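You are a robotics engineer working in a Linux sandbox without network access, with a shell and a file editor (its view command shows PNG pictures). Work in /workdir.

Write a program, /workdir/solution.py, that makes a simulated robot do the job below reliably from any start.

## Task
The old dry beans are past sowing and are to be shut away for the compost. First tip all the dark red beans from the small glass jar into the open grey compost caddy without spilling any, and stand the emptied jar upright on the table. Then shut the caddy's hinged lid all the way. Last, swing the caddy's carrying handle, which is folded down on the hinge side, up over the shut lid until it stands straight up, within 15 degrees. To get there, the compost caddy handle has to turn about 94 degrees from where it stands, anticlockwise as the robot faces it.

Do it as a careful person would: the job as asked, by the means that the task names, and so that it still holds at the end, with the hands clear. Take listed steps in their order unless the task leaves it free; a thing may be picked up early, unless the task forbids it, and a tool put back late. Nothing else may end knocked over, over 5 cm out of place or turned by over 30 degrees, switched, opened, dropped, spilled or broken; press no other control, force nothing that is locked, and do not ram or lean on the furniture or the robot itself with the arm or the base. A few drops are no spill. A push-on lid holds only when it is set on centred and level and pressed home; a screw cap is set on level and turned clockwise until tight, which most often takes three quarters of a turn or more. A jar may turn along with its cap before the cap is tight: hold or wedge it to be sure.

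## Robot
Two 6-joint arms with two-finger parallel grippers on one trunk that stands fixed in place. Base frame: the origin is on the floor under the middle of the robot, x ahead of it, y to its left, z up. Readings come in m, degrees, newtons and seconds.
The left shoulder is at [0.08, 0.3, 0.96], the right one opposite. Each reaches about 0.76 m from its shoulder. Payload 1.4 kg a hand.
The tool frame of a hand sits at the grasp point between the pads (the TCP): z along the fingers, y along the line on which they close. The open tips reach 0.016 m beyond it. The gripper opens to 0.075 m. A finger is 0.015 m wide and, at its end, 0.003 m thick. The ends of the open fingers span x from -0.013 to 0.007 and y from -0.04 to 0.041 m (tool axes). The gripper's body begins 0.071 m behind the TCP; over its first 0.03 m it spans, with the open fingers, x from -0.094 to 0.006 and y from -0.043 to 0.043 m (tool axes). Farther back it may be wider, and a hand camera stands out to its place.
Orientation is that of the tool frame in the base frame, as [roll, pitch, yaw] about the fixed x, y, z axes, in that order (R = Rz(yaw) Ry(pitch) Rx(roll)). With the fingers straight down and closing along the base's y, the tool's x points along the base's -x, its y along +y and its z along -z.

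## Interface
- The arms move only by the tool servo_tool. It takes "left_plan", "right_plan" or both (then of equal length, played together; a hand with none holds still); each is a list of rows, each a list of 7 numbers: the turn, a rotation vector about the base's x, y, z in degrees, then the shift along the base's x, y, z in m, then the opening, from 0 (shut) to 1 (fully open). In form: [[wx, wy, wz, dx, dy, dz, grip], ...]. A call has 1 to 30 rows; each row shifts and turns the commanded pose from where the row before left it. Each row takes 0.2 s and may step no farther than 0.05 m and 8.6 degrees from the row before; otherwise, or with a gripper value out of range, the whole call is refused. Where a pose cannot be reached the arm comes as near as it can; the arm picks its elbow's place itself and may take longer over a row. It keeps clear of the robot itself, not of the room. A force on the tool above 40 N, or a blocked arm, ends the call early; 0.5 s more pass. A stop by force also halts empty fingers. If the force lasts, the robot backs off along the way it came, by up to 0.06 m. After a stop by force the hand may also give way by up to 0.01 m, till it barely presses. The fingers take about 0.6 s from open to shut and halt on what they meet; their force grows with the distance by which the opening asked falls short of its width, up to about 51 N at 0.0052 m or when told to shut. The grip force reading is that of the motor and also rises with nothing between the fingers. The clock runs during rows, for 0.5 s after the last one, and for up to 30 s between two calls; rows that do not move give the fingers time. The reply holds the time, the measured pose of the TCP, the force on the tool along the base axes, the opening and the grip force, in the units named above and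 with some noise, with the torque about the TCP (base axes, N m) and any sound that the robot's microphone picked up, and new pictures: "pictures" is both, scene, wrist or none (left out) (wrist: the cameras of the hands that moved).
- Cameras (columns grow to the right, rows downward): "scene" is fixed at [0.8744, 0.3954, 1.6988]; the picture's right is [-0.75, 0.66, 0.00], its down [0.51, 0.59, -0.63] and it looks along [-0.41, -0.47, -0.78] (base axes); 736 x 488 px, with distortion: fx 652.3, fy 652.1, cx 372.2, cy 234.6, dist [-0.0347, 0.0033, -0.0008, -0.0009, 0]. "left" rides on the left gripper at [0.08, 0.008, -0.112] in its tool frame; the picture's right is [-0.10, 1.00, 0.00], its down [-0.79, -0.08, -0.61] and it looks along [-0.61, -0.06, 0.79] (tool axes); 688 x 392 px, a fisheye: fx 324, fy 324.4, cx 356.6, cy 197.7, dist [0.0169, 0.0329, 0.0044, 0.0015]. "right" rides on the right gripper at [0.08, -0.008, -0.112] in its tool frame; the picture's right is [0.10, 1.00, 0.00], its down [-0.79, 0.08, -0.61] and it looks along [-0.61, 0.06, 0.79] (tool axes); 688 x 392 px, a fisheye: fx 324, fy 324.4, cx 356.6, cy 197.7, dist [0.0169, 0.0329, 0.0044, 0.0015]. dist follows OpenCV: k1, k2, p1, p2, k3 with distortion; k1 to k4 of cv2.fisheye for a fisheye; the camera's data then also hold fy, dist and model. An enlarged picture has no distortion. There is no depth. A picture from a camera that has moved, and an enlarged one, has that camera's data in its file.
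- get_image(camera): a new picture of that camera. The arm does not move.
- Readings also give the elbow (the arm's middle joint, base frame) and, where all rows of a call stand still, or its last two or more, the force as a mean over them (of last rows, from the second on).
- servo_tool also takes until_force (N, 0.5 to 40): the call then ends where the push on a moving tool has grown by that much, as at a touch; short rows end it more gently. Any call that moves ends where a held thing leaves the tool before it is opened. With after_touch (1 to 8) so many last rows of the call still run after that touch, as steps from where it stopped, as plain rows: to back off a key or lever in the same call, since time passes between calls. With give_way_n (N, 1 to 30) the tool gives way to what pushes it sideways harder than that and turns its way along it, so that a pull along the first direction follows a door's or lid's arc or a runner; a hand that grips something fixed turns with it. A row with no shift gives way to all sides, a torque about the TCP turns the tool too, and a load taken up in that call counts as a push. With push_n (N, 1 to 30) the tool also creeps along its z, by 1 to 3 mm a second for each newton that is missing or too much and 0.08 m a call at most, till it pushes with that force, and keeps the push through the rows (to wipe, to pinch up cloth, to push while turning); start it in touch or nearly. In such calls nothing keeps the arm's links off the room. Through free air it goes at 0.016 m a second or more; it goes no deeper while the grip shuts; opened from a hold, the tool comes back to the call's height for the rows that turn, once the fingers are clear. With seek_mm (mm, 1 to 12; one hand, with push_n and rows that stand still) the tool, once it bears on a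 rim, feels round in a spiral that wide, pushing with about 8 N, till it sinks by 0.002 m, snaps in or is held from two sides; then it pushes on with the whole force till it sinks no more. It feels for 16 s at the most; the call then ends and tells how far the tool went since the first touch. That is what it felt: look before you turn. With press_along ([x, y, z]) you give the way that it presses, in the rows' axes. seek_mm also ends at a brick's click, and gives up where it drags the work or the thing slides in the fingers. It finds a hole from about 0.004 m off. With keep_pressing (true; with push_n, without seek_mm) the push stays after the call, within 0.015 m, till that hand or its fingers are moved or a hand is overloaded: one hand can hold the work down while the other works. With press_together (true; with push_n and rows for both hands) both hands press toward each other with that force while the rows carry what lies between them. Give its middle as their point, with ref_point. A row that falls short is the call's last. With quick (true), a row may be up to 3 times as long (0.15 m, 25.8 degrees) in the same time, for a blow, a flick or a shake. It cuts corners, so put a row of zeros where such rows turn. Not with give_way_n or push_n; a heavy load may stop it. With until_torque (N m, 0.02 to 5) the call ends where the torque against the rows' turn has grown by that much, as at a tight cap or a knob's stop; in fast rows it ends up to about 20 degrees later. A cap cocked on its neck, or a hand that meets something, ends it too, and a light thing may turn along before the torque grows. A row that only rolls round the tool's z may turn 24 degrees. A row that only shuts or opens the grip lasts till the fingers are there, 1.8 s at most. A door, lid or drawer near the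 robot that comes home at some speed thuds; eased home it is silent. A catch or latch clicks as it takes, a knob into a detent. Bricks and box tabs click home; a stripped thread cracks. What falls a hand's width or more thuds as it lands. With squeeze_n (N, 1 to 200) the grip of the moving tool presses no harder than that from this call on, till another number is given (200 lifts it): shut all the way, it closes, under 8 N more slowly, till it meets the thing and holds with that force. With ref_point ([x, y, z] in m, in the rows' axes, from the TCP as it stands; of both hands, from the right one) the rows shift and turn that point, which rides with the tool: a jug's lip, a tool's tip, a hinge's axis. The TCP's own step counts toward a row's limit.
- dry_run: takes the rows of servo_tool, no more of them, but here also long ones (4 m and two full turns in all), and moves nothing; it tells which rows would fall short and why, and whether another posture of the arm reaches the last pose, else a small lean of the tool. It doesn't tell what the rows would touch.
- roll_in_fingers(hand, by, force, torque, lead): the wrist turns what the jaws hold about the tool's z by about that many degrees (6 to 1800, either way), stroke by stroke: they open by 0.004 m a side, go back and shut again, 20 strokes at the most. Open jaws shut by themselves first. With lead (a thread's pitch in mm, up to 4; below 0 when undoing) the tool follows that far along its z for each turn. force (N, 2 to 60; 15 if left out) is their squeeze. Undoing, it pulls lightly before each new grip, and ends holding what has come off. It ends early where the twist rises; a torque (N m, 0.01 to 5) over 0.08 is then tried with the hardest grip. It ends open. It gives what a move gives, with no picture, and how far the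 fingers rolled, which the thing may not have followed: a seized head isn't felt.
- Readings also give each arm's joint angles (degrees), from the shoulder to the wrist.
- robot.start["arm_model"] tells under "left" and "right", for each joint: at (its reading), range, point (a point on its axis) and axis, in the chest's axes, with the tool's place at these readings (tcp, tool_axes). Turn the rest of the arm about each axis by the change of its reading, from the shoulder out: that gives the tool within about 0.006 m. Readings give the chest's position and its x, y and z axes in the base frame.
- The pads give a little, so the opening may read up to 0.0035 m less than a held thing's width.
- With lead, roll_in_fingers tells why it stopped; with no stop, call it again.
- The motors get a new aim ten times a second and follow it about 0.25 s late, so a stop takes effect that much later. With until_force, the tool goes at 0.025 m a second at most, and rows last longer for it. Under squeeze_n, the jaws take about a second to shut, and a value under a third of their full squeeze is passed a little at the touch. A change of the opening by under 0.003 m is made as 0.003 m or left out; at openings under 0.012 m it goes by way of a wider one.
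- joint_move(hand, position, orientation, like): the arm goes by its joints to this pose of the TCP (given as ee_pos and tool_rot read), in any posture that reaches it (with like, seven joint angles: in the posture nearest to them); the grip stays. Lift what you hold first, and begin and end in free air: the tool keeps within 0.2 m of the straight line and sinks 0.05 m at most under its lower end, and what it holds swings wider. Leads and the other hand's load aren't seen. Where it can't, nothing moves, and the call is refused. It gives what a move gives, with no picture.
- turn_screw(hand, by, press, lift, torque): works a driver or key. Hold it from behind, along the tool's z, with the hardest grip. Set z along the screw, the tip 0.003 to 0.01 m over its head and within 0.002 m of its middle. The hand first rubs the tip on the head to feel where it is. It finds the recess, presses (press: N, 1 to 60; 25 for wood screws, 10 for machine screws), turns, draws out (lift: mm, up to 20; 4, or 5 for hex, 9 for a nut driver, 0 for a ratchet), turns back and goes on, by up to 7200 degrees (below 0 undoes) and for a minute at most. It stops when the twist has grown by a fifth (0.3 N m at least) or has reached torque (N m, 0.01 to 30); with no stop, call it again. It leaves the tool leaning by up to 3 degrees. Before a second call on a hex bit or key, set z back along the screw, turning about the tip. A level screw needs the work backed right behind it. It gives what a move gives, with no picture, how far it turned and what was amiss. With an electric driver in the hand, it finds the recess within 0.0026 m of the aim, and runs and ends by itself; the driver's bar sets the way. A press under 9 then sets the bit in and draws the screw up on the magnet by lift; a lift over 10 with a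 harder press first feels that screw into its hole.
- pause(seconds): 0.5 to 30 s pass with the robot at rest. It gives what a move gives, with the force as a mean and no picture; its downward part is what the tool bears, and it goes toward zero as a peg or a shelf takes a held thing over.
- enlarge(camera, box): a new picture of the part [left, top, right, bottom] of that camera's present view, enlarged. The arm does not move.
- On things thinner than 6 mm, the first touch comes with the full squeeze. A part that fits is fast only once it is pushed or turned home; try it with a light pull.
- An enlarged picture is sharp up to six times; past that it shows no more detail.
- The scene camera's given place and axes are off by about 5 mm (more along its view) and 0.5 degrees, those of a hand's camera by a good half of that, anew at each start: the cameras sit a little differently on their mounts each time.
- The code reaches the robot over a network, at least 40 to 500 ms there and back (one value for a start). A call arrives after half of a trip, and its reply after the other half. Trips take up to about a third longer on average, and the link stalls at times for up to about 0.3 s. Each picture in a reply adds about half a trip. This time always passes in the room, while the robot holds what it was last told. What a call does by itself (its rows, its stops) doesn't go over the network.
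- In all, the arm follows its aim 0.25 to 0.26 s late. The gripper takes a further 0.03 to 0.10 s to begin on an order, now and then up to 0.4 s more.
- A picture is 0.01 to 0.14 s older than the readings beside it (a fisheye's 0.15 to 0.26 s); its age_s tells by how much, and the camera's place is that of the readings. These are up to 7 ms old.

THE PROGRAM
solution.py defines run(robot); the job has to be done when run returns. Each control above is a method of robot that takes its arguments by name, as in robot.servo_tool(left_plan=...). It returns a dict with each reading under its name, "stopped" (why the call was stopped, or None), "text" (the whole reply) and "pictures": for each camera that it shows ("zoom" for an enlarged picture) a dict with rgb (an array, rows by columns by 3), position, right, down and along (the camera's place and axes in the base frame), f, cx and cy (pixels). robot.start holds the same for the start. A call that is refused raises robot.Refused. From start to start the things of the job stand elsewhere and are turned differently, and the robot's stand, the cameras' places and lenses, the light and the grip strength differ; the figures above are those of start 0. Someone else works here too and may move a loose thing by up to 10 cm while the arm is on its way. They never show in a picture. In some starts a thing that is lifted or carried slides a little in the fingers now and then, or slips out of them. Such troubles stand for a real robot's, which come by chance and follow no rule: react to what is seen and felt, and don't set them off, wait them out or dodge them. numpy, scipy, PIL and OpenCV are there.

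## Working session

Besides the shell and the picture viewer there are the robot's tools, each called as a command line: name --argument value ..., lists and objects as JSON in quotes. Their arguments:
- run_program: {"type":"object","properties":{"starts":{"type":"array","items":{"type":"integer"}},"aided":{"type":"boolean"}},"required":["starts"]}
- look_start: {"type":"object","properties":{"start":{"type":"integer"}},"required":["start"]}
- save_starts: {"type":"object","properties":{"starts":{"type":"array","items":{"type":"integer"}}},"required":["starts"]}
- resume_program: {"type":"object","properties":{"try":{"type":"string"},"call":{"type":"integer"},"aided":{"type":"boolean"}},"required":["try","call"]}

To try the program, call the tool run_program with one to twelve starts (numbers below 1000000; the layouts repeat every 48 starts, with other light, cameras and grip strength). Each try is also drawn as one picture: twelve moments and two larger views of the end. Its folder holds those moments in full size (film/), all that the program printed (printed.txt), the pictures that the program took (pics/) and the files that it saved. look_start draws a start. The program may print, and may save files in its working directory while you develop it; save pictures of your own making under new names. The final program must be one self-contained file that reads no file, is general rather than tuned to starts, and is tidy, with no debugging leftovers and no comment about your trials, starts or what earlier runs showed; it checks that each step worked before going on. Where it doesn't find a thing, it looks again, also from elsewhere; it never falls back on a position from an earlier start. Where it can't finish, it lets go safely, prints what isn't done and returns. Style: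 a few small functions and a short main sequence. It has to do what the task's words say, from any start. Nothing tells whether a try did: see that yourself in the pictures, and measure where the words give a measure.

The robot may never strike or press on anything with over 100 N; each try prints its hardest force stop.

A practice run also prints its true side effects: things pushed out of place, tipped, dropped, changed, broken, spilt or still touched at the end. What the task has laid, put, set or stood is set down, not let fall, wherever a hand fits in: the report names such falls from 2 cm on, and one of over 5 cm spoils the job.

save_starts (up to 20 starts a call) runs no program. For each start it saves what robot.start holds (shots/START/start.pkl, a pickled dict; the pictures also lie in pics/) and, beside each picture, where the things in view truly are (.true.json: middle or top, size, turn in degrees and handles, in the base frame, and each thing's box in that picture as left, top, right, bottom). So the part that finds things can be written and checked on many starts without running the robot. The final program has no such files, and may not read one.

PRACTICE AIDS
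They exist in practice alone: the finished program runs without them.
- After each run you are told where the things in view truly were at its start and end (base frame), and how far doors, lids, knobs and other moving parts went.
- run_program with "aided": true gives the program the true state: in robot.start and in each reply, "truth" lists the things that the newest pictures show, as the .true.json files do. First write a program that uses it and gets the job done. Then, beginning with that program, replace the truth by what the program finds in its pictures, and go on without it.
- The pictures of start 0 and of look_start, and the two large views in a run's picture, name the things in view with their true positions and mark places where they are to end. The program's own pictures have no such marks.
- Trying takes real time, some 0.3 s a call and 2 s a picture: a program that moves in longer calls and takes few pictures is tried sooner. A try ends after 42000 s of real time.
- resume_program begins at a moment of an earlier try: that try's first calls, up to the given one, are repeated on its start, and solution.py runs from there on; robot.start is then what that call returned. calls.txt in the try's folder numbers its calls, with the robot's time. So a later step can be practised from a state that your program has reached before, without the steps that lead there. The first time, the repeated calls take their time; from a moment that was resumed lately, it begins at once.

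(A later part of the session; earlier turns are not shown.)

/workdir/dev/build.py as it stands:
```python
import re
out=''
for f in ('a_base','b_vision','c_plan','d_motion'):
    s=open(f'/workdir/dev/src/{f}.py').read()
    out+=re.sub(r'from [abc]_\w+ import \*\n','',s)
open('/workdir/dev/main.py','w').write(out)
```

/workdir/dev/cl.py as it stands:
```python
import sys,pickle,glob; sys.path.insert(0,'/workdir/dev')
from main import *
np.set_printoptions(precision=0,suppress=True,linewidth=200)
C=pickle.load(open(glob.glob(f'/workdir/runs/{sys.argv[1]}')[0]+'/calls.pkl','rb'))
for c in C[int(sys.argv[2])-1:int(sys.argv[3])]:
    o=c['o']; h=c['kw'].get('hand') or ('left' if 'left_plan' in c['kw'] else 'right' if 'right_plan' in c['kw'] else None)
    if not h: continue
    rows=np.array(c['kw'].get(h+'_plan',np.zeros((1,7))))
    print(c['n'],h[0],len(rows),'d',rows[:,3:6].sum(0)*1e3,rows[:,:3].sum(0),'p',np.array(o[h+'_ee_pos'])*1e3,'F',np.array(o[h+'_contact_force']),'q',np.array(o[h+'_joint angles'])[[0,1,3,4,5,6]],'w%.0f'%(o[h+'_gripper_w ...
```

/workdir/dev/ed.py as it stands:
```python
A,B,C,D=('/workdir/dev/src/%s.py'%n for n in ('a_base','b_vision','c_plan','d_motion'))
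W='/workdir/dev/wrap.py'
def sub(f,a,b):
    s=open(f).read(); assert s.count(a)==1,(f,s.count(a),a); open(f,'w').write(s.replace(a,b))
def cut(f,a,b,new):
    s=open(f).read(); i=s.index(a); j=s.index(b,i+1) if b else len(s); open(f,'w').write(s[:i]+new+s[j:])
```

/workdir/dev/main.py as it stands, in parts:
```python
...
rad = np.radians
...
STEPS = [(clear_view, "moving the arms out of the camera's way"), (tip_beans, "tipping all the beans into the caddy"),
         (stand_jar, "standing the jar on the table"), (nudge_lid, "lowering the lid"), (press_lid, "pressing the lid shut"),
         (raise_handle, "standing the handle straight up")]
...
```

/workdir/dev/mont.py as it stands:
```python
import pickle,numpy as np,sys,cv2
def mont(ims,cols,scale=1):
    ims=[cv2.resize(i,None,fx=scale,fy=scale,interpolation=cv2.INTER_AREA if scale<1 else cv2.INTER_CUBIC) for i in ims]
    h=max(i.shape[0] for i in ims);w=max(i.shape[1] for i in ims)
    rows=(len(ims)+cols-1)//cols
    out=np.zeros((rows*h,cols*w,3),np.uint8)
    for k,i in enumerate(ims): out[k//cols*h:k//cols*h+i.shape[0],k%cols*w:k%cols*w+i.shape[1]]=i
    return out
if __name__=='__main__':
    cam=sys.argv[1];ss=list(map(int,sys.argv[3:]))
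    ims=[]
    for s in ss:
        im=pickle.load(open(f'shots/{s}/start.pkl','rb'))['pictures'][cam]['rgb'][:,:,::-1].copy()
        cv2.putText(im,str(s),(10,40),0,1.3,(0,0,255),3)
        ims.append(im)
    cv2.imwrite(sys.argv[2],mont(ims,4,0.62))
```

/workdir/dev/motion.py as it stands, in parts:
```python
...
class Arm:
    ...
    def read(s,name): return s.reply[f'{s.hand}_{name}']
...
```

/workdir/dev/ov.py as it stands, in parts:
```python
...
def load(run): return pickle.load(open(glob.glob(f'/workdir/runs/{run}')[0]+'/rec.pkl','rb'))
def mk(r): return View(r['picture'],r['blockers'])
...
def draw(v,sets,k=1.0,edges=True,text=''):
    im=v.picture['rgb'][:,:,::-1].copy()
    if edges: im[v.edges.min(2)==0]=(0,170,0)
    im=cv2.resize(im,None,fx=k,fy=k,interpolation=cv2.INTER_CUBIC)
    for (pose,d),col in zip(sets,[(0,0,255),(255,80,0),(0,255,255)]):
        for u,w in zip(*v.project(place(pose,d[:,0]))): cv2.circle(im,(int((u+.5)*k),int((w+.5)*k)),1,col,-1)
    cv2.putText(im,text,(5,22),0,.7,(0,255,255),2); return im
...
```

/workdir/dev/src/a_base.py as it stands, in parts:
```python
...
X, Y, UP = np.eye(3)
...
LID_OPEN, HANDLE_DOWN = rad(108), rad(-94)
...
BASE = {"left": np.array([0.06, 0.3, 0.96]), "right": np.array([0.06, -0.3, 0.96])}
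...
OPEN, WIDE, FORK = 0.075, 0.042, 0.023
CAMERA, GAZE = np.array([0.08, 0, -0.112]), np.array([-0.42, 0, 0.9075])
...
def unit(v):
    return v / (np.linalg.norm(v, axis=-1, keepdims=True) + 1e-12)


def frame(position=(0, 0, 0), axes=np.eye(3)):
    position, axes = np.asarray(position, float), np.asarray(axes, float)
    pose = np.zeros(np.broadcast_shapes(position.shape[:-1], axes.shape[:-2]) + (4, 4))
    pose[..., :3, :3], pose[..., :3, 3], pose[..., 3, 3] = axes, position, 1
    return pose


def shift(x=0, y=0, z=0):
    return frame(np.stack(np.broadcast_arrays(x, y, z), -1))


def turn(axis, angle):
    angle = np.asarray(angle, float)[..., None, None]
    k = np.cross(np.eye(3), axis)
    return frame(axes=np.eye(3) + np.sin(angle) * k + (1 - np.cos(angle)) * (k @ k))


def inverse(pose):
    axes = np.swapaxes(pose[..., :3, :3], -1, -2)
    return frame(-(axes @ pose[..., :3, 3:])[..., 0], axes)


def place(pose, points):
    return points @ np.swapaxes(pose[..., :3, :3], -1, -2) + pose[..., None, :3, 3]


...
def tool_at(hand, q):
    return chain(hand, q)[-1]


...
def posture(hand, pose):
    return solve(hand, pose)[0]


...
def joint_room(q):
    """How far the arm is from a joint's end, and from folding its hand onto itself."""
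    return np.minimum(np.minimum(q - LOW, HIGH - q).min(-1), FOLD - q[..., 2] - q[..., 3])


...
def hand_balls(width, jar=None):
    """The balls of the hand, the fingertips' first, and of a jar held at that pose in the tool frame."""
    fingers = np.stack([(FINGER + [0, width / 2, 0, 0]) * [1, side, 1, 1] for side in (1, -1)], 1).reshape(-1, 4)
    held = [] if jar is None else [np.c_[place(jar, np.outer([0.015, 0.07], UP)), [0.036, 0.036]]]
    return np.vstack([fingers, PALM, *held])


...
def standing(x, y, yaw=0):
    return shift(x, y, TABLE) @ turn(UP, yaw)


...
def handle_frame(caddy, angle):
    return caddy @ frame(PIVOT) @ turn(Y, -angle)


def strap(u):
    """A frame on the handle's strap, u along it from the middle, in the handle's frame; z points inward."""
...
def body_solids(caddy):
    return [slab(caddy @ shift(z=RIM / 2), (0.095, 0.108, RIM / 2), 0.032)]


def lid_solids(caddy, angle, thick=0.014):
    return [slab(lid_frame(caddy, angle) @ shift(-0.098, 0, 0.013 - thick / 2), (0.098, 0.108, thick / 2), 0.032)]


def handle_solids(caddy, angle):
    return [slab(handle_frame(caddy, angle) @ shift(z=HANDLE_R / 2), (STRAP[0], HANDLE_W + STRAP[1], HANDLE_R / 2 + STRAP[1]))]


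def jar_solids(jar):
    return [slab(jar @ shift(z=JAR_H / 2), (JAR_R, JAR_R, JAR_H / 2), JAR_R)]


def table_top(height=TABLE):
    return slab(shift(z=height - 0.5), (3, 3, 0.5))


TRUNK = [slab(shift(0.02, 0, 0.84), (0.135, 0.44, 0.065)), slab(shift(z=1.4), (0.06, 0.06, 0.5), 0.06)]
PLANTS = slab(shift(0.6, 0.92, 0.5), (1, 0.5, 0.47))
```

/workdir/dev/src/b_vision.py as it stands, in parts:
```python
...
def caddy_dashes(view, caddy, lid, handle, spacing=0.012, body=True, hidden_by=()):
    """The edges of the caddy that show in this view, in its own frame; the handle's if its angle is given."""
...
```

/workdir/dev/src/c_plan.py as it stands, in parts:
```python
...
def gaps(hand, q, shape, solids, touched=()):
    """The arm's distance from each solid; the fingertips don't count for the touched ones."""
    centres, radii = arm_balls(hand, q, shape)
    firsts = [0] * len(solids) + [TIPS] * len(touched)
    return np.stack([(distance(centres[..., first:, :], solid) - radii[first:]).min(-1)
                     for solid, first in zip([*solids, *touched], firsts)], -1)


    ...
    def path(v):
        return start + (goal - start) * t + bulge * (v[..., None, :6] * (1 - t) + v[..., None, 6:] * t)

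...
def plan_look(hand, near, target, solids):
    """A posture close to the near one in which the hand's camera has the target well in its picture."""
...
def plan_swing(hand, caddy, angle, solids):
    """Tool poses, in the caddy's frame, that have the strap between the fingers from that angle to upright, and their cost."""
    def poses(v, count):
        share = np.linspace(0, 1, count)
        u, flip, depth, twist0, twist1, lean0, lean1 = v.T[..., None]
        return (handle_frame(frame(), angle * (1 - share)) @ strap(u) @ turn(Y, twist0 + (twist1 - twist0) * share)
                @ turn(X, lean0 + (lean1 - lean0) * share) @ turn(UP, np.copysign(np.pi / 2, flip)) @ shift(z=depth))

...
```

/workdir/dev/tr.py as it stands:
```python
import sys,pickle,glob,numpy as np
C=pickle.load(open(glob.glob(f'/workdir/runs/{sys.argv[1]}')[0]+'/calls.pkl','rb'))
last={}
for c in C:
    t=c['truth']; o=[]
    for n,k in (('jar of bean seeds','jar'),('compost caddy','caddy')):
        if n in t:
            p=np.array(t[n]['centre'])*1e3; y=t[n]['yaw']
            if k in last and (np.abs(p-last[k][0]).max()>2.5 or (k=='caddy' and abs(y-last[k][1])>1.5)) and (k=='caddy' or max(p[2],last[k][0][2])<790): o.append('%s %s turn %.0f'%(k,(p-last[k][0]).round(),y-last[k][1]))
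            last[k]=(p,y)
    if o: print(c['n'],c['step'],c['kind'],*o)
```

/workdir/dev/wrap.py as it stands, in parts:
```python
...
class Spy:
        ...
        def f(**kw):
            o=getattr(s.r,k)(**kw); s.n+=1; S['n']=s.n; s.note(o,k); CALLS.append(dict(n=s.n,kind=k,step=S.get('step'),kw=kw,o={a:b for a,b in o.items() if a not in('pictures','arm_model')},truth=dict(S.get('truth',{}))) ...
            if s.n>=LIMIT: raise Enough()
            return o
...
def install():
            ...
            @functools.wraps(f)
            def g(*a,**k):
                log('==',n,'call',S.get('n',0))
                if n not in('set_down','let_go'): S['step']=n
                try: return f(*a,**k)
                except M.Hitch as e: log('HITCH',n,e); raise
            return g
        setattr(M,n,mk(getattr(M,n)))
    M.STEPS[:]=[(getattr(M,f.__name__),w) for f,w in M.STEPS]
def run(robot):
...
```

```bash
cd /workdir/dev; cat > e11.py <<'E'
import sys,pickle,time; sys.path.insert(0,'/workdir/dev/src')
from c_plan import *
np.set_printoptions(precision=0,suppress=True,linewidth=170)
L=pickle.load(open('/workdir/dev/layouts.pkl','rb'))
deg=np.degrees
for s in range(int(sys.argv[1]),48,2):
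    t=time.time(); c=standing(*L[s]['caddy']); j=standing(*L[s]['jar'])
    W=TRUNK+[PLANTS,table_top()]+body_solids(c)+lid_solids(c,0)+jar_solids(j)
    S={h:plan_swing(h,c,HANDLE_DOWN,W) for h in BASE}; b=min(S,key=lambda h:S[h][1]); P=S[b][0]
    H=inverse(handle_frame(frame(),np.array([HANDLE_DOWN,0])))@P[[0,-1]]
    W2=W+handle_solids(c,HANDLE_DOWN); near=posture(b,c@P[0]@shift(z=-.07)); tg=c[:3,3]+.14*UP; q=plan_look(b,near,tg,W2); way=place(inverse(tool_at(b,q)),tg[None])[0]-CAMERA
    Q=posture(b,c@P)
    print('%2d x%3.0f y%4.0f yaw%4.0f %s %4.1f/%4.1f tcp y%4.0f r%3.0f twist%3.0f%4.0f lean%3.0f%4.0f gap%3.0f%3.0f room%3.0f look%3.0f d%3.0f %.0fs'%(s,*np.multiply(L[s]['caddy'],[1e3,1e3,57.3]),b[0],S[b][1],min(99,max(x[1] for x in S.values())),*H[0,1:3,3]*1e3,*deg(np.arcsin(H[:,0,2])),*deg(np.arctan2(np.abs(H[:,1,2]),-H[:,2,2])),gaps(b,Q,hand_balls(FORK),W).min()*1e3,gaps(b,Q[0],hand_balls(WIDE),W).min()*1e3,deg(joint_room(Q).min()),deg(np.arccos(unit(way)@GAZE)),np.linalg.norm(way)*1e3,time.time()-t),flush=True)
E
export OMP_NUM_THREADS=1; python e11.py 0 > o1.txt 2>&1 & python e11.py 1 > o2.txt 2>&1; wait; sort -n o1.txt o2.txt
```

```text
 0 x521 y  96 yaw -88 l  0.7/ 0.8 tcp y-102 r122 twist 10  -3 lean119  84 gap 15 22 room 13 look  3 d330 4s
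 1 x618 y 129 yaw -77 l  0.5/ 0.5 tcp y-102 r122 twist  3   5 lean117  87 gap 17 25 room 19 look  1 d331 4s
 2 x587 y 121 yaw -48 r  0.5/ 0.5 tcp y-102 r122 twist  3   6 lean116  85 gap 17 25 room 17 look  1 d343 3s
 3 x629 y  84 yaw 243 l  0.5/ 1.2 tcp y-102 r122 twist  6  -1 lean119  80 gap 16 24 room  5 look  1 d337 4s
 4 x506 y 100 yaw 263 l  0.7/ 1.2 tcp y-102 r121 twist 14  -7 lean109  78 gap 13 21 room 23 look  3 d328 4s
 5 x458 y 184 yaw 125 r  1.1/ 4.6 tcp y 105 r121 twist 17  -4 lean130  80 gap 13 18 room 24 look  1 d348 3s
 6 x497 y 105 yaw 149 r  0.6/ 1.6 tcp y 102 r122 twist  6   6 lean117  76 gap 16 24 room  4 look  0 d355 4s
 7 x574 y   6 yaw -65 l  0.5/ 0.6 tcp y-102 r122 twist  2   9 lean117  89 gap 17 24 room 14 look  4 d323 4s
 8 x554 y  38 yaw 259 l  0.6/ 1.0 tcp y-102 r121 twist 11  -6 lean112  80 gap 15 22 room 20 look  1 d335 4s
 9 x540 y  37 yaw 140 r  0.6/ 1.2 tcp y 102 r122 twist  7   4 lean116  80 gap 16 24 room  4 look  0 d352 4s
10 x570 y  50 yaw -38 r  0.5/ 3.2 tcp y-102 r122 twist  2   5 lean118  87 gap 17 25 room 15 look  1 d341 3s
11 x579 y 181 yaw -73 r  0.5/ 0.5 tcp y-102 r122 twist  2   7 lean116  86 gap 17 25 room 15 look  2 d351 3s
12 x481 y  35 yaw -45 r  0.6/ 0.7 tcp y-101 r122 twist  8  -3 lean108  81 gap 15 23 room 10 look  1 d330 3s
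13 x562 y 171 yaw 251 l  0.9/ 1.5 tcp y-101 r121 twist 20  -9 lean 98  83 gap 12 18 room 12 look  0 d331 4s
14 x630 y  81 yaw -50 r  0.5/ 0.7 tcp y-102 r122 twist  3   5 lean116  86 gap 17 25 room 19 look  1 d347 3s
15 x533 y 165 yaw  35 l  5.8/99.0 tcp y 109 r122 twist 59   7 lean 99  56 gap 10  7 room 19 look  2 d336 4s
16 x506 y  11 yaw 118 r  0.7/ 1.2 tcp y 103 r122 twist 13  -3 lean120  84 gap 15 21 room 11 look  3 d325 4s
17 x500 y -19 yaw 109 r  0.7/ 1.6 tcp y 103 r121 twist 14  -5 lean118  84 gap 14 21 room 14 look  2 d328 4s
18 x508 y  83 yaw  49 l  0.6/17.3 tcp y 102 r122 twist  8  -1 lean116  79 gap 16 23 room  7 look  3 d318 4s
19 x604 y  84 yaw 196 l  1.2/ 1.5 tcp y-105 r122 twist  8 -12 lean 81  86 gap 16 21 room  8 look  6 d352 4s
20 x600 y  68 yaw  92 r  0.5/ 0.6 tcp y 102 r122 twist  2   6 lean116  87 gap 17 25 room 29 look  1 d334 3s
21 x512 y  52 yaw -22 r  0.5/ 1.2 tcp y-102 r122 twist  2   6 lean116  87 gap 17 25 room 19 look  1 d338 3s
22 x493 y 147 yaw -21 r  0.5/ 4.9 tcp y-102 r122 twist  3   4 lean118  88 gap 17 25 room 20 look  1 d339 3s
23 x533 y  -3 yaw 119 r  0.7/ 1.3 tcp y 103 r122 twist 10  -2 lean122  84 gap 15 23 room  6 look  3 d343 3s
24 x474 y 100 yaw  59 l  1.0/ 2.5 tcp y 103 r120 twist 22 -11 lean105  80 gap 12 18 room  8 look  1 d326 3s
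25 x402 y 169 yaw  76 l  2.7/ 6.3 tcp y-101 r124 twist 44 -19 lean 44  32 gap 11 11 room 33 look  3 d329 3s
26 x613 y  94 yaw 157 r  0.5/ 1.3 tcp y 102 r122 twist  3   6 lean115  86 gap 17 25 room 11 look  3 d367 3s
27 x617 y 137 yaw 159 r  0.5/ 1.2 tcp y 102 r122 twist  2   6 lean115  89 gap 17 25 room 13 look  1 d363 3s
28 x488 y -20 yaw -17 r  0.5/ 0.6 tcp y-102 r122 twist  2   5 lean116  89 gap 17 25 room 14 look  1 d337 3s
29 x579 y  87 yaw  37 l  0.6/99.0 tcp y 104 r121 twist  3   4 lean126  90 gap 16 24 room  9 look  0 d338 3s
30 x586 y 103 yaw 225 l  0.6/ 1.7 tcp y-101 r122 twist  7   6 lean112  78 gap 15 24 room  4 look  5 d329 3s
31 x440 y  59 yaw -23 r  0.5/ 0.9 tcp y-101 r122 twist  4   4 lean113  86 gap 17 25 room 11 look  1 d334 4s
32 x612 y 125 yaw 135 r  0.5/ 1.4 tcp y 102 r122 twist  3   3 lean118  88 gap 17 25 room 14 look  0 d354 3s
33 x437 y 164 yaw -58 r  0.6/ 0.7 tcp y-102 r121 twist 11  -5 lean109  78 gap 14 22 room 15 look  3 d331 3s
34 x483 y  -3 yaw -57 l  0.6/ 0.9 tcp y-102 r121 twist  3  23 lean112  87 gap 15 24 room  5 look 13 d328 3s
35 x550 y  71 yaw 116 r  0.6/ 1.8 tcp y 103 r122 twist  7  -2 lean123  82 gap 16 24 room 13 look  1 d345 3s
36 x548 y 114 yaw  94 r  0.6/ 0.8 tcp y 102 r122 twist  9  -3 lean113  81 gap 15 23 room 27 look  2 d332 3s
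37 x571 y-107 yaw 145 r  0.9/ 1.7 tcp y 102 r121 twist 16 -21 lean101  74 gap 13 20 room  7 look  1 d363 3s
38 x534 y  -8 yaw  87 r  0.6/ 0.7 tcp y 102 r122 twist 10  -2 lean114  80 gap 15 22 room 26 look  2 d333 3s
39 x648 y  93 yaw  62 l  0.5/90.0 tcp y 102 r122 twist  3   4 lean115  86 gap 17 25 room 13 look  1 d343 3s
40 x414 y-238 yaw  97 r  1.4/ 1.6 tcp y-104 r120 twist 22  -6 lean 40  28 gap 11 15 room 18 look  9 d315 3s
41 x504 y  74 yaw  78 r  0.7/ 1.0 tcp y 102 r121 twist 12   4 lean112  83 gap 14 22 room 14 look  2 d338 3s
42 x489 y  24 yaw 256 l  0.8/ 1.2 tcp y-102 r122 twist 15  -3 lean119  82 gap 14 21 room 18 look  2 d329 3s
43 x653 y  40 yaw 156 r  0.5/ 1.7 tcp y 101 r122 twist  3   7 lean110  87 gap 16 25 room 15 look  1 d362 3s
44 x608 y  51 yaw 155 r  0.5/ 1.4 tcp y 101 r122 twist  3   6 lean112  87 gap 17 25 room  8 look  1 d365 3s
45 x609 y  27 yaw 169 r  0.7/ 1.4 tcp y 102 r121 twist  2   2 lean 96  91 gap 16 23 room 11 look  2 d370 3s
46 x559 y -16 yaw 138 r  0.6/ 1.3 tcp y 103 r122 twist  8   4 lean116  68 gap 15 23 room  5 look  0 d353 3s
47 x510 y 174 yaw 254 l  1.0/ 1.8 tcp y-102 r120 twist 22  -4 lean 96  80 gap 10 17 room  8 look  1 d331 3s
```

```bash
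cd /workdir/dev; python - <<'E'
from ed import *
sub(C,"return (handle_frame(frame(), angle * (1 - share)) @ strap(u) @ turn(Y, twist0 + (twist1 - twist0) * share)\n                @ turn(X,","return (handle_frame(frame(), angle * (1 - share)) @ shift(z=-0.015 * share**2) @ strap(u) @ turn(Y, twist0 + (twist1 - twist0) * share)\n                @ turn(X,")
sub(W,"    M.STEPS[:]=[(getattr(M,f.__name__),w) for f,w in M.STEPS]","    skip=open('/workdir/dev/skip.txt').read().split()\n    M.STEPS[:]=[(getattr(M,f.__name__),w) for f,w in M.STEPS if f.__name__ not in skip]")
E
echo "tip_beans stand_jar" > skip.txt; python build.py; cat ../solution.py
```

```text
import sys; sys.path.insert(0,'/workdir/dev')
from wrap import run
```

run_program --starts '[25,15,22,40,47,34]' --aided true

```text
start 25: the program ran to its end; ended at 115 s after 61 calls; force stops 0; side effects: none; picture: runs/025_start25/film.png
truly, at the start (base frame, m): jar of bean seeds middle [0.605, -0.033, 0.783], turned -177.0 degrees; compost caddy middle [0.402, 0.169, 0.834], turned -14.0 degrees; patio table top [0.647, 0.173, 0.74], turned -45.0 degrees; compost caddy lid middle [0.434, 0.295, 1.019], turned to 108.0 degrees (shut 0.0, open 108.0); compost caddy handle middle [0.425, 0.26, 0.893], turned to -94.0 degrees (shut -94.0, open 94.0); garden trowel middle [0.577, 0.428, 0.755], turned -37.0 degrees; watering can middle [0.262, 0.601, 0.846], turned 135.0 degrees; leaf stalk middle [0.579, 0.61, 1.02], turned to -0.0 degrees (shut 0.0, open 60.0); sponge middle [0.081, 0.456, 0.756]; elephant ear plant middle [0.707, 0.523, 0.898], turned -45.0 degrees; grey clay pot middle [0.707, 0.524, 0.812], turned -45.0 degrees; elephant ear bulb middle [0.373, 0.788,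 0.789], turned 115.0 degrees
truly, at the end (base frame, m): jar of bean seeds middle [0.605, -0.033, 0.783], turned -177.0 degrees; compost caddy middle [0.4, 0.141, 0.834], turned -23.0 degrees; patio table top [0.647, 0.173, 0.74], turned -45.0 degrees; compost caddy lid middle [0.4, 0.14, 0.935], turned to -0.0 degrees (shut 0.0, open 108.0); compost caddy handle middle [0.4, 0.14, 0.994], turned to 1.1 degrees (shut -94.0, open 94.0); watering can middle [0.262, 0.601, 0.846], turned 135.0 degrees; leaf stalk middle [0.579, 0.61, 1.02], turned to -0.0 degrees (shut 0.0, open 60.0)
truly, parts that move: compost caddy lid turns from 0 (shut) to 108 (open) degrees: 108 at the start, -0 to 108 on the way, -0 at the end; compost caddy handle turns from -94 (shut) to 94 (open) degrees: -94 at the start, -94 to 1.1 on the way, 1.1 at the end; leaf stalk turns from 0 (shut) to 60 (open) degrees: -0 at the start, -0 to -0 on the way, -0 at the end; leaf stalk turns from 0 (shut) to 60 (open) degrees: -0 at the start, -0 to -0 on the way, -0 at the end; leaf stalk turns from 0 (shut) to 60 (open) degrees: 0 at the start, 0 to 0 on the way, 0 at the end; leaf stalk turns from 0 (shut) to 60 (open) degrees: -0 at the start, -0 to -0 on the way, -0 at the end
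clear_view: the left arm fell short of a pose

start 15: the program ran to its end; ended at 113 s after 52 calls; force stops 0; side effects: none; picture: runs/025_start15/film.png
truly, at the start (base frame, m): jar of bean seeds middle [0.617, -0.208, 0.783], turned -80.0 degrees; compost caddy middle [0.533, 0.165, 0.834], turned -55.0 degrees; patio table top [0.682, 0.138, 0.74], turned -45.0 degrees; compost caddy lid middle [0.64, 0.239, 1.019], turned to 108.0 degrees (shut 0.0, open 108.0); compost caddy handle middle [0.61, 0.218, 0.893], turned to -94.0 degrees (shut -94.0, open 94.0); sponge middle [0.117, 0.421, 0.756]; watering can middle [0.297, 0.566, 0.846], turned 135.0 degrees; garden trowel middle [0.612, 0.393, 0.755], turned -37.0 degrees; leaf stalk middle [0.615, 0.575, 1.02], turned to -0.0 degrees (shut 0.0, open 60.0)
truly, at the end (base frame, m): jar of bean seeds middle [0.617, -0.208, 0.783], turned -80.0 degrees; compost caddy middle [0.53, 0.145, 0.834], turned -53.0 degrees; patio table top [0.682, 0.138, 0.74], turned -45.0 degrees; compost caddy lid middle [0.529, 0.145, 0.935], turned to -0.0 degrees (shut 0.0, open 108.0); compost caddy handle middle [0.528, 0.143, 0.994], turned to 1.7 degrees (shut -94.0, open 94.0); watering can middle [0.297, 0.566, 0.846], turned 135.0 degrees; sponge middle [0.117, 0.421, 0.756]; leaf stalk middle [0.615, 0.575, 1.02], turned to -0.0 degrees (shut 0.0, open 60.0)
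truly, parts that move: compost caddy lid turns from 0 (shut) to 108 (open) degrees: 108 at the start, -0 to 108 on the way, -0 at the end; compost caddy handle turns from -94 (shut) to 94 (open) degrees: -94 at the start, -94 to 1.7 on the way, 1.7 at the end; leaf stalk turns from 0 (shut) to 60 (open) degrees: -0 at the start, -0 to -0 on the way, -0 at the end; leaf stalk turns from 0 (shut) to 60 (open) degrees: -0 at the start, -0 to -0 on the way, -0 at the end; leaf stalk turns from 0 (shut) to 60 (open) degrees: 0 at the start, 0 to 0 on the way, 0 at the end; pail handle turns from 104 (shut) to 0 (open) degrees: 104 at the start, 104 to 104 on the way, 104 at the end; leaf stalk turns from 0 (shut) to 60 (open) degrees: -0 at the start, -0 to -0 on the way, -0 at the end; leaf stalk turns from 0 (shut) to 60 (open) degrees: -0 at the start, -0 to -0 on the way, -0 at the end

start 22: the program ran to its end; ended at 129 s after 54 calls; force stops 0; side effects: none; picture: runs/025_start22/film.png
truly, at the start (base frame, m): jar of bean seeds middle [0.82, -0.293, 0.783], turned -1.0 degrees; compost caddy middle [0.493, 0.147, 0.834], turned -111.0 degrees; patio table top [0.718, 0.103, 0.74], turned -45.0 degrees; compost caddy lid middle [0.615, 0.101, 1.019], turned to 108.0 degrees (shut 0.0, open 108.0); compost caddy handle middle [0.581, 0.114, 0.893], turned to -94.0 degrees (shut -94.0, open 94.0); sponge middle [0.152, 0.385, 0.756]; watering can middle [0.332, 0.53, 0.846], turned 135.0 degrees; garden trowel middle [0.647, 0.358, 0.755], turned -37.0 degrees; leaf stalk middle [0.65, 0.54, 1.02], turned to -0.0 degrees (shut 0.0, open 60.0); elephant ear bulb middle [0.443, 0.717, 0.789], turned 115.0 degrees
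truly, at the end (base frame, m): jar of bean seeds middle [0.82, -0.293, 0.783], turned -1.0 degrees; compost caddy middle [0.493, 0.147, 0.834], turned -111.0 degrees; patio table top [0.718, 0.103, 0.74], turned -45.0 degrees; compost caddy lid middle [0.492, 0.148, 0.935], turned to -0.0 degrees (shut 0.0, open 108.0); compost caddy handle middle [0.49, 0.148, 0.994], turned to 1.9 degrees (shut -94.0, open 94.0); watering can middle [0.332, 0.53, 0.846], turned 135.0 degrees; sponge middle [0.152, 0.385, 0.756]
truly, parts that move: compost caddy lid turns from 0 (shut) to 108 (open) degrees: 108 at the start, -0 to 108 on the way, -0 at the end; compost caddy handle turns from -94 (shut) to 94 (open) degrees: -94 at the start, -94 to 1.9 on the way, 1.9 at the end; leaf stalk turns from 0 (shut) to 60 (open) degrees: -0 at the start, -0 to -0 on the way, -0 at the end

start 40: the program ran to its end; ended at 109 s after 48 calls; force stops 0; side effects: none; picture: runs/025_start40/film.png
truly, at the start (base frame, m): jar of bean seeds middle [0.282, -0.659, 0.783], turned 30.0 degrees; compost caddy middle [0.414, -0.238, 0.834], turned 7.0 degrees; patio table top [0.58, -0.385, 0.74], turned -90.0 degrees; compost caddy lid middle [0.398, -0.109, 1.019], turned to 108.0 degrees (shut 0.0, open 108.0); compost caddy handle middle [0.402, -0.145, 0.893], turned to -94.0 degrees (shut -94.0, open 94.0); sponge middle [0.38, 0.215, 0.756]; watering can middle [0.61, 0.19, 0.846], turned 90.0 degrees; extra large clay pot middle [0.73, 0.5, 0.873], turned -90.0 degrees; green mixing tub middle [0.41, -0.95, 0.776], turned -90.0 degrees; soil scoop middle [0.58, -0.72, 0.761], turned -80.0 degrees
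truly, at the end (base frame, m): jar of bean seeds middle [0.282, -0.659, 0.783], turned 30.0 degrees; compost caddy middle [0.415, -0.24, 0.834], turned 6.0 degrees; patio table top [0.58, -0.385, 0.74], turned -90.0 degrees; compost caddy lid middle [0.415, -0.241, 0.935], turned to -0.0 degrees (shut 0.0, open 108.0); compost caddy handle middle [0.414, -0.234, 0.994], turned to -3.6 degrees (shut -94.0, open 94.0)
truly, parts that move: compost caddy lid turns from 0 (shut) to 108 (open) degrees: 108 at the start, -0 to 108 on the way, -0 at the end; compost caddy handle turns from -94 (shut) to 94 (open) degrees: -94 at the start, -94 to -3.6 on the way, -3.6 at the end; leaf stalk turns from 0 (shut) to 60 (open) degrees: -0 at the start, -0 to -0 on the way, -0 at the end; leaf stalk turns from 0 (shut) to 60 (open) degrees: -0 at the start, -0 to -0 on the way, -0 at the end; leaf stalk turns from 0 (shut) to 60 (open) degrees: 0 at the start, 0 to 0 on the way, 0 at the end

start 47: the program ran to its end; ended at 118 s after 51 calls; force stops 0; side effects: none; picture: runs/025_start47/film.png
truly, at the start (base frame, m): jar of bean seeds middle [0.496, -0.244, 0.783], turned -168.0 degrees; compost caddy middle [0.51, 0.174, 0.834], turned 164.0 degrees; patio table top [0.63, 0.065, 0.74], turned -90.0 degrees; compost caddy lid middle [0.474, 0.049, 1.019], turned to 108.0 degrees (shut 0.0, open 108.0); compost caddy handle middle [0.484, 0.084, 0.893], turned to -94.0 degrees (shut -94.0, open 94.0); green mixing tub middle [0.46, -0.5, 0.776], turned -90.0 degrees; soil scoop middle [0.63, -0.27, 0.761], turned -80.0 degrees; monstera plant label middle [0.72, -0.29, 0.741], turned -86.0 degrees; money tree plant label middle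 [0.755, -0.29, 0.741], turned -91.0 degrees; ball of twine middle [0.7, -0.54, 0.768], turned -90.0 degrees; sponge middle [0.43, 0.665, 0.756]; alocasia plant label middle [0.79, -0.29, 0.741], turned -96.0 degrees
truly, at the end (base frame, m): jar of bean seeds middle [0.496, -0.244, 0.783], turned -168.0 degrees; compost caddy middle [0.51, 0.175, 0.834], turned 164.0 degrees; patio table top [0.63, 0.065, 0.74], turned -90.0 degrees; compost caddy lid middle [0.51, 0.176, 0.935], turned to -0.0 degrees (shut 0.0, open 108.0); compost caddy handle middle [0.511, 0.177, 0.994], turned to 1.8 degrees (shut -94.0, open 94.0)
truly, parts that move: compost caddy lid turns from 0 (shut) to 108 (open) degrees: 108 at the start, -0 to 108 on the way, -0 at the end; compost caddy handle turns from -94 (shut) to 94 (open) degrees: -94 at the start, -94 to 1.8 on the way, 1.8 at the end; leaf stalk turns from 0 (shut) to 60 (open) degrees: 0 at the start, 0 to 0 on the way, 0 at the end; leaf stalk turns from 0 (shut) to 60 (open) degrees: 0 at the start, 0 to 0 on the way, 0 at the end; leaf stalk turns from 0 (shut) to 60 (open) degrees: 0 at the start, 0 to 0 on the way, -0 at the end; leaf stalk turns from 0 (shut) to 60 (open) degrees: 0 at the start, 0 to 0 on the way, 0 at the end

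start 34: the program ran to its end; ended at 137 s after 53 calls; force stops 0; side effects: none; picture: runs/025_start34/film.png
truly, at the start (base frame, m): jar of bean seeds middle [0.804, -0.152, 0.783], turned 52.0 degrees; compost caddy middle [0.483, -0.003, 0.834], turned -147.0 degrees; patio table top [0.682, 0.138, 0.74], turned -45.0 degrees; compost caddy lid middle [0.555, -0.112, 1.019], turned to 108.0 degrees (shut 0.0, open 108.0); compost caddy handle middle [0.534, -0.082, 0.893], turned to -94.0 degrees (shut -94.0, open 94.0); garden trowel middle [0.612, 0.393, 0.755], turned -37.0 degrees; watering can middle [0.297, 0.566, 0.846], turned 135.0 degrees; leaf stalk middle [0.615, 0.575, 1.02], turned to -0.0 degrees (shut 0.0, open 60.0); elephant ear plant middle [0.743, 0.488, 0.898], turned -45.0 degrees; grey clay pot middle [0.742, 0.488, 0.812], turned -45.0 degrees
truly, at the end (base frame, m): jar of bean seeds middle [0.804, -0.152, 0.783], turned 52.0 degrees; compost caddy middle [0.483, -0.003, 0.834], turned -147.0 degrees; patio table top [0.682, 0.138, 0.74], turned -45.0 degrees; compost caddy lid middle [0.482, -0.002, 0.935], turned to -0.0 degrees (shut 0.0, open 108.0); compost caddy handle middle [0.482, -0.002, 0.994], turned to 0.7 degrees (shut -94.0, open 94.0); leaf stalk middle [0.615, 0.575, 1.02], turned to -0.0 degrees (shut 0.0, open 60.0)
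truly, parts that move: compost caddy lid turns from 0 (shut) to 108 (open) degrees: 108 at the start, -0 to 108 on the way, -0 at the end; compost caddy handle turns from -94 (shut) to 94 (open) degrees: -94 at the start, -94 to 0.7 on the way, 0.7 at the end; leaf stalk turns from 0 (shut) to 60 (open) degrees: -0 at the start, -0 to -0 on the way, -0 at the end; leaf stalk turns from 0 (shut) to 60 (open) degrees: -0 at the start, -0 to -0 on the way, -0 at the end; leaf stalk turns from 0 (shut) to 60 (open) degrees: 0 at the start, 0 to 0 on the way, 0 at the end
```

```bash
cd /workdir/dev; for s in 25 15 22 40 47 34; do echo "## $s"; python tr.py 025_start$s; grep -A40 "== raise_handle" ../runs/025_start$s/log.txt | grep -v "route\|grip\|==\|plan_\|end real" | cut -c1-110; done; head -12 ../runs/025_start25/log.txt | cut -c1-300
```

```text
## 25
45 raise_handle servo_tool caddy [ -3. -28.  -1.] turn -9
 59.1 update 25 ['caddy'] missing [] caddy [ -4 -12   0   0] jar [ -5 -11   0] scores [0.56]
 59.1 handle -88.0 0.57 true -94.0 lid -0.0
 71.1 update 29 ['caddy'] missing [] caddy [ -4 -12   0   0] jar [ -5 -11   0] scores [0.56]
 71.1 sight_caddy 30 turn [-5.  3. -2.] 0.82
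 71.1    lined_up [  1 -15  -2] err [ -2 -27  -2   0]
 75.8 sight_caddy 32 turn [ 2. -1. -2.] 1.04
 75.8    lined_up [ 7  3 -4] err [ 3 -9 -4  0]
 78.6    settle [-4  1  1] -> [-1  1  0] 1 [-0.2  0.3 -0.4 -0.4  0.1  0. ]
 78.6 sight_caddy 35 turn [-0.  0. -0.] 1.05
 78.6    lined_up [ 9  5 -3] err [ 6 -7 -3  0]
 86.8    settle [2 0 6] -> [ 2 -1  3] 6 [0.3 2.3 1.7 0.4 0.6 0.2]
 96.0    settle [ -4   8 -29] -> [2 0 3] 2 [-0.2 -0.7 -0.9 -0.5  0.1 -0. ]
 96.0 update 49 ['caddy'] missing [] caddy [ -4 -12   0   0] jar [ -5 -11   0] scores [0.38, 0.5, 0.49, 0.5, 0
 96.0 handle -16.4 0.60 true -15.8 lid -0.0
103.7    settle [ 3 -1 14] -> [-1  0 -4] 2 [-0.1  0.6  0.4  0.1  0.1  0. ]
103.7 update 54 ['caddy'] missing [] caddy [ -5 -11   0   0] jar [ -5 -11   0] scores [0.46]
103.7 handle 1.5 0.54 true 1.1 lid -0.0
114.3 update 60 ['caddy'] missing [] caddy [ -5 -11   0   0] jar [ -5 -11   0] scores [0.51]
114.3 handle 1.5 0.69 true 1.1 lid -0.0
## 15
38 raise_handle servo_tool caddy [ -2. -10.   0.] turn 0
39 raise_handle servo_tool caddy [ -1. -10.   0.] turn 2
 55.6 update 23 ['caddy'] missing [] caddy [ -4 -11   0   2] jar [-4 -7  0] scores [0.43, 0.41, 0.4, 0.39, 0.2
 55.6 handle -94.0 0.58 true -94.0 lid -0.0
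 68.3 update 27 ['caddy'] missing [] caddy [ -6 -13   0   1] jar [-4 -7  0] scores [0.42, 0.42, 0.41, 0.41, 0.
 68.3 sight_caddy 28 turn [ 0. -2. -0.] 0.82
 68.3    lined_up [ 3 11  5] err [-3 -2  5  1]
 73.9 sight_caddy 30 turn [0. 1. 0.] 0.89
 73.9    lined_up [ 1 19  3] err [-5  5  3  1]
 76.0    settle [ 0  1 -1] -> [ 0  1 -1] 0 [0. 0. 0. 0. 0. 0.]
 76.0 sight_caddy 32 turn [ 0.  0. -0.] 0.88
 76.0    lined_up [ 0 17  1] err [-6  4  1  1]
 80.2    settle [ 0  1 -5] -> [-1  0  1] 2 [-0.  -1.  -0.1  0.5 -0.2 -0.1]
 91.7    settle [1 1 3] -> [1 1 3] 0 [-0.  -1.  -0.1  0.5 -0.2 -0.1]
 91.7 update 41 ['caddy'] missing [] caddy [ -6 -11   0   1] jar [-4 -7  0] scores [0.4, 0.39, 0.4, 0.35, 0.26
 91.7 handle -10.4 0.74 true -9.6 lid -0.0
 97.9    settle [0 0 5] -> [ 0 -1  2] 1 [-0.  -0.5  0.1  0.5 -0.  -0. ]
 97.9 update 45 ['caddy'] missing [] caddy [ -6 -11   0   1] jar [-4 -7  0] scores [0.42, 0.42, 0.42, 0.42, 0.
 97.9 handle 1.5 0.71 true 1.7 lid -0.0
111.3 update 51 ['caddy'] missing [] caddy [ -6 -11   0   1] jar [-4 -7  0] scores [0.43, 0.44, 0.42, 0.44, 0.
111.3 handle 1.5 0.72 true 1.7 lid -0.0
## 22
 69.7 update 25 ['caddy'] missing [] caddy [  3 -13   0  -1] jar [-3 -6  0] scores [0.54]
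 69.7 handle -94.0 0.73 true -94.0 lid -0.0
 84.3 update 30 ['caddy'] missing [] caddy [  4 -13   0   0] jar [-3 -6  0] scores [0.56]
 84.3 sight_caddy 31 turn [ 1. -1.  0.] 0.92
 84.3    lined_up [-12  20  17] err [-8  6 17  0]
 89.7 sight_caddy 33 turn [ 1. -1.  1.] 0.85
 89.7    lined_up [-17  19  17] err [-13   6  17   0]
 92.9    settle [-2 -1  6] -> [-1  0  1] 1 [ 0.1  0.7 -0.4  0.3 -0.3 -0.1]
 92.9 sight_caddy 36 turn [-0. -0.  0.] 0.90
 92.9    lined_up [-14  21  16] err [-10   8  16   0]
 95.5    settle [0 1 1] -> [0 1 1] 0 [ 0.1  0.7 -0.4  0.3 -0.3 -0.1]
112.0    settle [ 4  2 -7] -> [ 2  1 -1] 1 [ 0.1 -0.3  0.   0.2 -0.   0. ]
112.0 update 44 ['caddy'] missing [] caddy [  4 -12   0   0] jar [-3 -6  0] scores [0.54]
112.0 handle -4.5 0.63 true -3.0 lid -0.0
115.3    settle [ 1  1 -3] -> [ 1  1 -3] 0 [ 0.1 -0.3  0.   0.2 -0.   0. ]
115.3 update 47 ['caddy'] missing [] caddy [  4 -12   0   0] jar [-3 -6  0] scores [0.54]
115.3 handle 0.0 0.62 true 1.8 lid -0.0
128.0 update 53 ['caddy'] missing [] caddy [  4 -12   0   0] jar [-3 -6  0] scores [0.54]
128.0 handle 1.5 0.68 true 1.9 lid -0.0
## 40
 61.6 update 23 ['caddy'] missing [] caddy [-13  -7   0  -1] jar [-19  -9   0] scores [0.52]
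 61.6 handle -94.0 0.60 true -94.0 lid -0.0
 73.8 update 27 ['caddy'] missing [] caddy [-13  -7   0   1] jar [-19  -9   0] scores [0.54]
 73.8 sight_caddy 28 turn [-3.  3.  1.] 0.75
 73.8    lined_up [10  0  0] err [-3 -8  0  1]
 78.4 sight_caddy 30 turn [-3. -2.  2.] 0.89
 78.4    lined_up [19  2  9] err [ 6 -6  9  1]
 81.9    settle [-1  1 -7] -> [-1 -1 -2] 1 [-0.1 -0.6 -0.1  0.2 -0.2 -0.1]
 81.9 sight_caddy 33 turn [-0.  0. -1.] 0.81
 81.9    lined_up [22  3  7] err [ 9 -4  7  1]
 84.3    settle [0 1 0] -> [0 1 0] 0 [-0.1 -0.6 -0.1  0.2 -0.2 -0.1]
 97.1    settle [-2  0  5] -> [-1  0  3] 1 [-0.2 -0.  -0.  -0.1 -0.2 -0.1]
 97.1 update 41 ['caddy'] missing [] caddy [-13  -5   0   2] jar [-19  -9   0] scores [0.48]
 97.1 handle -3.0 0.44 true -3.6 lid -0.0
108.1 update 47 ['caddy'] missing [] caddy [-13  -4   0   1] jar [-19  -9   0] scores [0.51]
108.1 handle -3.0 0.47 true -3.6 lid -0.0
## 47
 69.8 update 27 ['caddy'] missing [] caddy [ -4 -10   0   0] jar [ 0 -6  0] scores [0.46]
 69.8 handle -94.0 0.59 true -94.0 lid -0.0
 82.3 update 31 ['caddy'] missing [] caddy [ -4 -11   0   0] jar [ 0 -6  0] scores [0.44, 0.43, 0.42, 0.43, 0.
 82.3 sight_caddy 32 turn [5. 2. 1.] 0.81
 82.3    lined_up [  5  16 -15] err [  1   6 -15   0]
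 89.0 sight_caddy 34 turn [-1. -1. -2.] 0.84
 89.0    lined_up [ 10  22 -11] err [  6  11 -11   0]
 92.2    settle [-3  1 -2] -> [0 1 0] 1 [ 0.2  0.1 -0.4 -0.1 -0.1  0. ]
 92.2 sight_caddy 37 turn [ 0.  2. -0.] 0.86
 92.2    lined_up [ 10  22 -11] err [  5  12 -11   0]
 94.4    settle [0 2 0] -> [0 2 0] 0 [ 0.2  0.1 -0.4 -0.1 -0.1  0. ]
107.0    settle [ 0  1 -1] -> [ 0  1 -1] 0 [ 0.2  0.1 -0.4 -0.1 -0.1  0. ]
107.0 update 44 ['caddy'] missing [] caddy [-2 -8  0 -2] jar [ 0 -6  0] scores [0.49]
107.0 handle 1.5 0.55 true 1.8 lid -0.0
117.3 update 50 ['caddy'] missing [] caddy [-2 -8  0 -2] jar [ 0 -6  0] scores [0.49]
117.3 handle 1.5 0.54 true 1.8 lid -0.0
## 34
 72.9 update 26 ['caddy'] missing [] caddy [-1  7  0  1] jar [-5  9  0] scores [0.49]
 72.9 handle -89.5 0.61 true -94.0 lid -0.0
 90.1 update 31 ['caddy'] missing [] caddy [-1  7  0  1] jar [-5  9  0] scores [0.48]
 90.1 sight_caddy 32 turn [ 1.  1. -1.] 0.77
 90.1    lined_up [ 7 -1 -5] err [ 6  5 -5  1]
 97.2 sight_caddy 34 turn [-2.  1.  1.] 0.92
 97.2    lined_up [ 6  1 -5] err [ 5  8 -5  1]
100.7    settle [-2 -2 10] -> [-1  0  1] 1 [ 0.2  0.7  0.2  0.  -0.3 -0.1]
100.7 sight_caddy 37 turn [ 0. -1. -0.] 0.97
100.7    lined_up [10  1 -6] err [ 9  8 -6  1]
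104.7    settle [-1  1 -3] -> [ 1  0 -1] 1 [ 0.2  0.5  0.  -0.  -0.5 -0. ]
122.1    settle [ 2 -1 -9] -> [ 1  0 -3] 1 [-0.  -0.4  0.1 -0.  -0.1  0.1]
122.1 update 46 ['caddy'] missing [] caddy [-1  7  0  0] jar [-5  9  0] scores [0.5]
122.1 handle 0.0 0.64 true 0.7 lid -0.0
136.1 update 52 ['caddy'] missing [] caddy [-1  7  0  0] jar [-5  9  0] scores [0.51]
136.1 handle 0.0 0.62 true 0.7 lid -0.0
  0.0 == clear_view call 0
  0.0 update None ['caddy', 'jar'] missing [] caddy [ -2 -12   0   0] jar [ -5 -11   0] scores [0.52, 0.51, 0.42, 0.29, 0.41, 0.27, 0.9, 0.38]
  0.0 route left gap -52 table 133 0.5s
 10.0    ! 2 ["left hand out of reach, approached as far as the arm can: row 5 (row 5: the arm can't take that pose from this posture; short by 0.036 m and 5.0 degrees)"]
 10.0 HITCH clear_view the left arm fell short of a pose
 10.0 PRINT clear_view: the left arm fell short of a pose
 10.0 == clear_view call 2
 10.0 update 2 ['caddy', 'jar'] missing [] caddy [ -3 -12   0   0] jar [ -5 -11   0] scores [0.51, 0.9, 0.39]
 10.0 route left gap 68 table 253 0.4s
 14.8 route right gap 68 table 129 0.4s
 21.0 == nudge_lid call 6
 21.0 update 7 ['caddy'] missing [] caddy [ -3 -12   0  -1] jar [ -5 -11   0] scores [0.51]
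```

```bash
cd /workdir/dev; cat > g7.py <<'E'
from ov import *
ims=[]
for run in sys.argv[1:]:
    R=[r for r in load(run) if r['camera']!='scene' and r['step']=='raise_handle']
    for r in R[2:5]:
        v=mk(r); ang=rad(r['truth']['compost caddy handle']['now'])
        sets=[(r['fits'][0][1],caddy_dashes(v,r['fits'][0][1],0,r['handle'],.006))] if r['fits'] else []
        ims.append(draw(v,sets,.9,edges=False,text='%s %d h%.0f'%(run,r['n'],np.degrees(ang))))
cv2.imwrite('v.png',mont(ims[:15],3))
E
python g7.py 025_start25 025_start15 025_start22; python cl.py 025_start25 33 48; python cl.py 025_start15 33 40
```

```text
33 l 4 d [ 17.  -3. -20.] [-0. -0.  0.] p [513. 286. 911.] F [-6. -1. -0.] q [-14.  37.  83.  42.  40.  -7.] w42   
34 l 2 d [ 3. -0. -1.] [ 0. -0. -0.] p [516. 286. 910.] F [-5. -2. -0.] q [-14.  37.  83.  42.  40.  -7.] w42   
36 l 5 d [ 18. -26. -24.] [-0. -0.  0.] p [537. 259. 891.] F [3. 2. 2.] q [-10.  40.  83.  34.  41.  -1.] w42   
37 l 2 d [-2.  0. -4.] [-0.  1.  0.] p [537. 259. 890.] F [-3. -1.  2.] q [-10.  41.  83.  33.  41.  -1.] w43   
38 l 2 d [-2.  0. -4.] [-0.  1.  0.] p [537. 259. 890.] F [-6. -3.  2.] q [-10.  41.  82.  33.  41.  -1.] w42   
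39 l 2 d [-2.  0. -4.] [-0.  1.  0.] p [537. 259. 890.] F [0. 0. 3.] q [-10.  41.  82.  33.  41.  -1.] w43   
40 l 2 d [-3. -0. -5.] [-0.  1.  0.] p [537. 259. 889.] F [-6. -2.  4.] q [-10.  41.  83.  33.  40.  -1.] w43   
41 l 2 d [-3. -0. -4.] [-0.  1.  0.] p [537. 258. 889.] F [-1.  0.  6.] q [-10.  41.  83.  32.  39.  -0.] w43   
42 l 2 d [-3.  1. -4.] [-0.  1.  0.] p [536. 258. 888.] F [2. 1. 6.] q [-11.  41.  84.  32.  39.  -0.] w43   
44 l 3 d [0. 0. 0.] [0. 0. 0.] p [524. 258. 867.] F [2. 2. 1.] q [-10.  43.  84.  34.  40.  -1.] w23   
45 l 20 d [ -22. -118.  118.] [22. -1. -4.] p [500. 144. 977.] F [-8.  3. -3.] q [11. 31. 70. 55. 69.  9.] w23   
47 l 2 d [ 4. -6. 22.] [-1. -3. -1.] p [500. 138. 989.] F [-0.  0. -3.] q [12. 30. 69. 54. 69. 10.] w23   
48 l 2 d [ 4. -1. 17.] [-1. -3.  0.] p [ 506.  136. 1009.] F [ 6. -1.  1.] q [12. 29. 67. 54. 69. 10.] w23   
33 l 5 d [ 10. -19. -36.] [-0.  0. -0.] p [563. 329. 886.] F [6. 2. 1.] q [-12.  60.  40.  70.  61.  -7.] w42   
34 l 2 d [-0. -1.  4.] [-0. -0. -0.] p [563. 328. 887.] F [10.  2. -1.] q [-12.  60.  40.  70.  61.  -7.] w42   
35 l 2 d [-0. -0.  4.] [-0. -0.  0.] p [562. 328. 892.] F [14.  4.  1.] q [-12.  58.  41.  70.  61.  -7.] w42   
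37 l 3 d [0. 0. 0.] [0. 0. 0.] p [561. 328. 893.] F [ 2.  1. -1.] q [-12.  58.  41.  69.  61.  -7.] w24   
38 l 20 d [-33. -23.  91.] [ -8. -31. -14.] p [532. 308. 986.] F [6. 2. 1.] q [-15.  28.  80.  41.  41. -20.] w24   
39 l 20 d [-68. -48.  22.] [  8. -20. -28.] p [ 465.  258. 1010.] F [4. 2. 0.] q [-12.  18.  89.  57.  31. -62.] w24   
```

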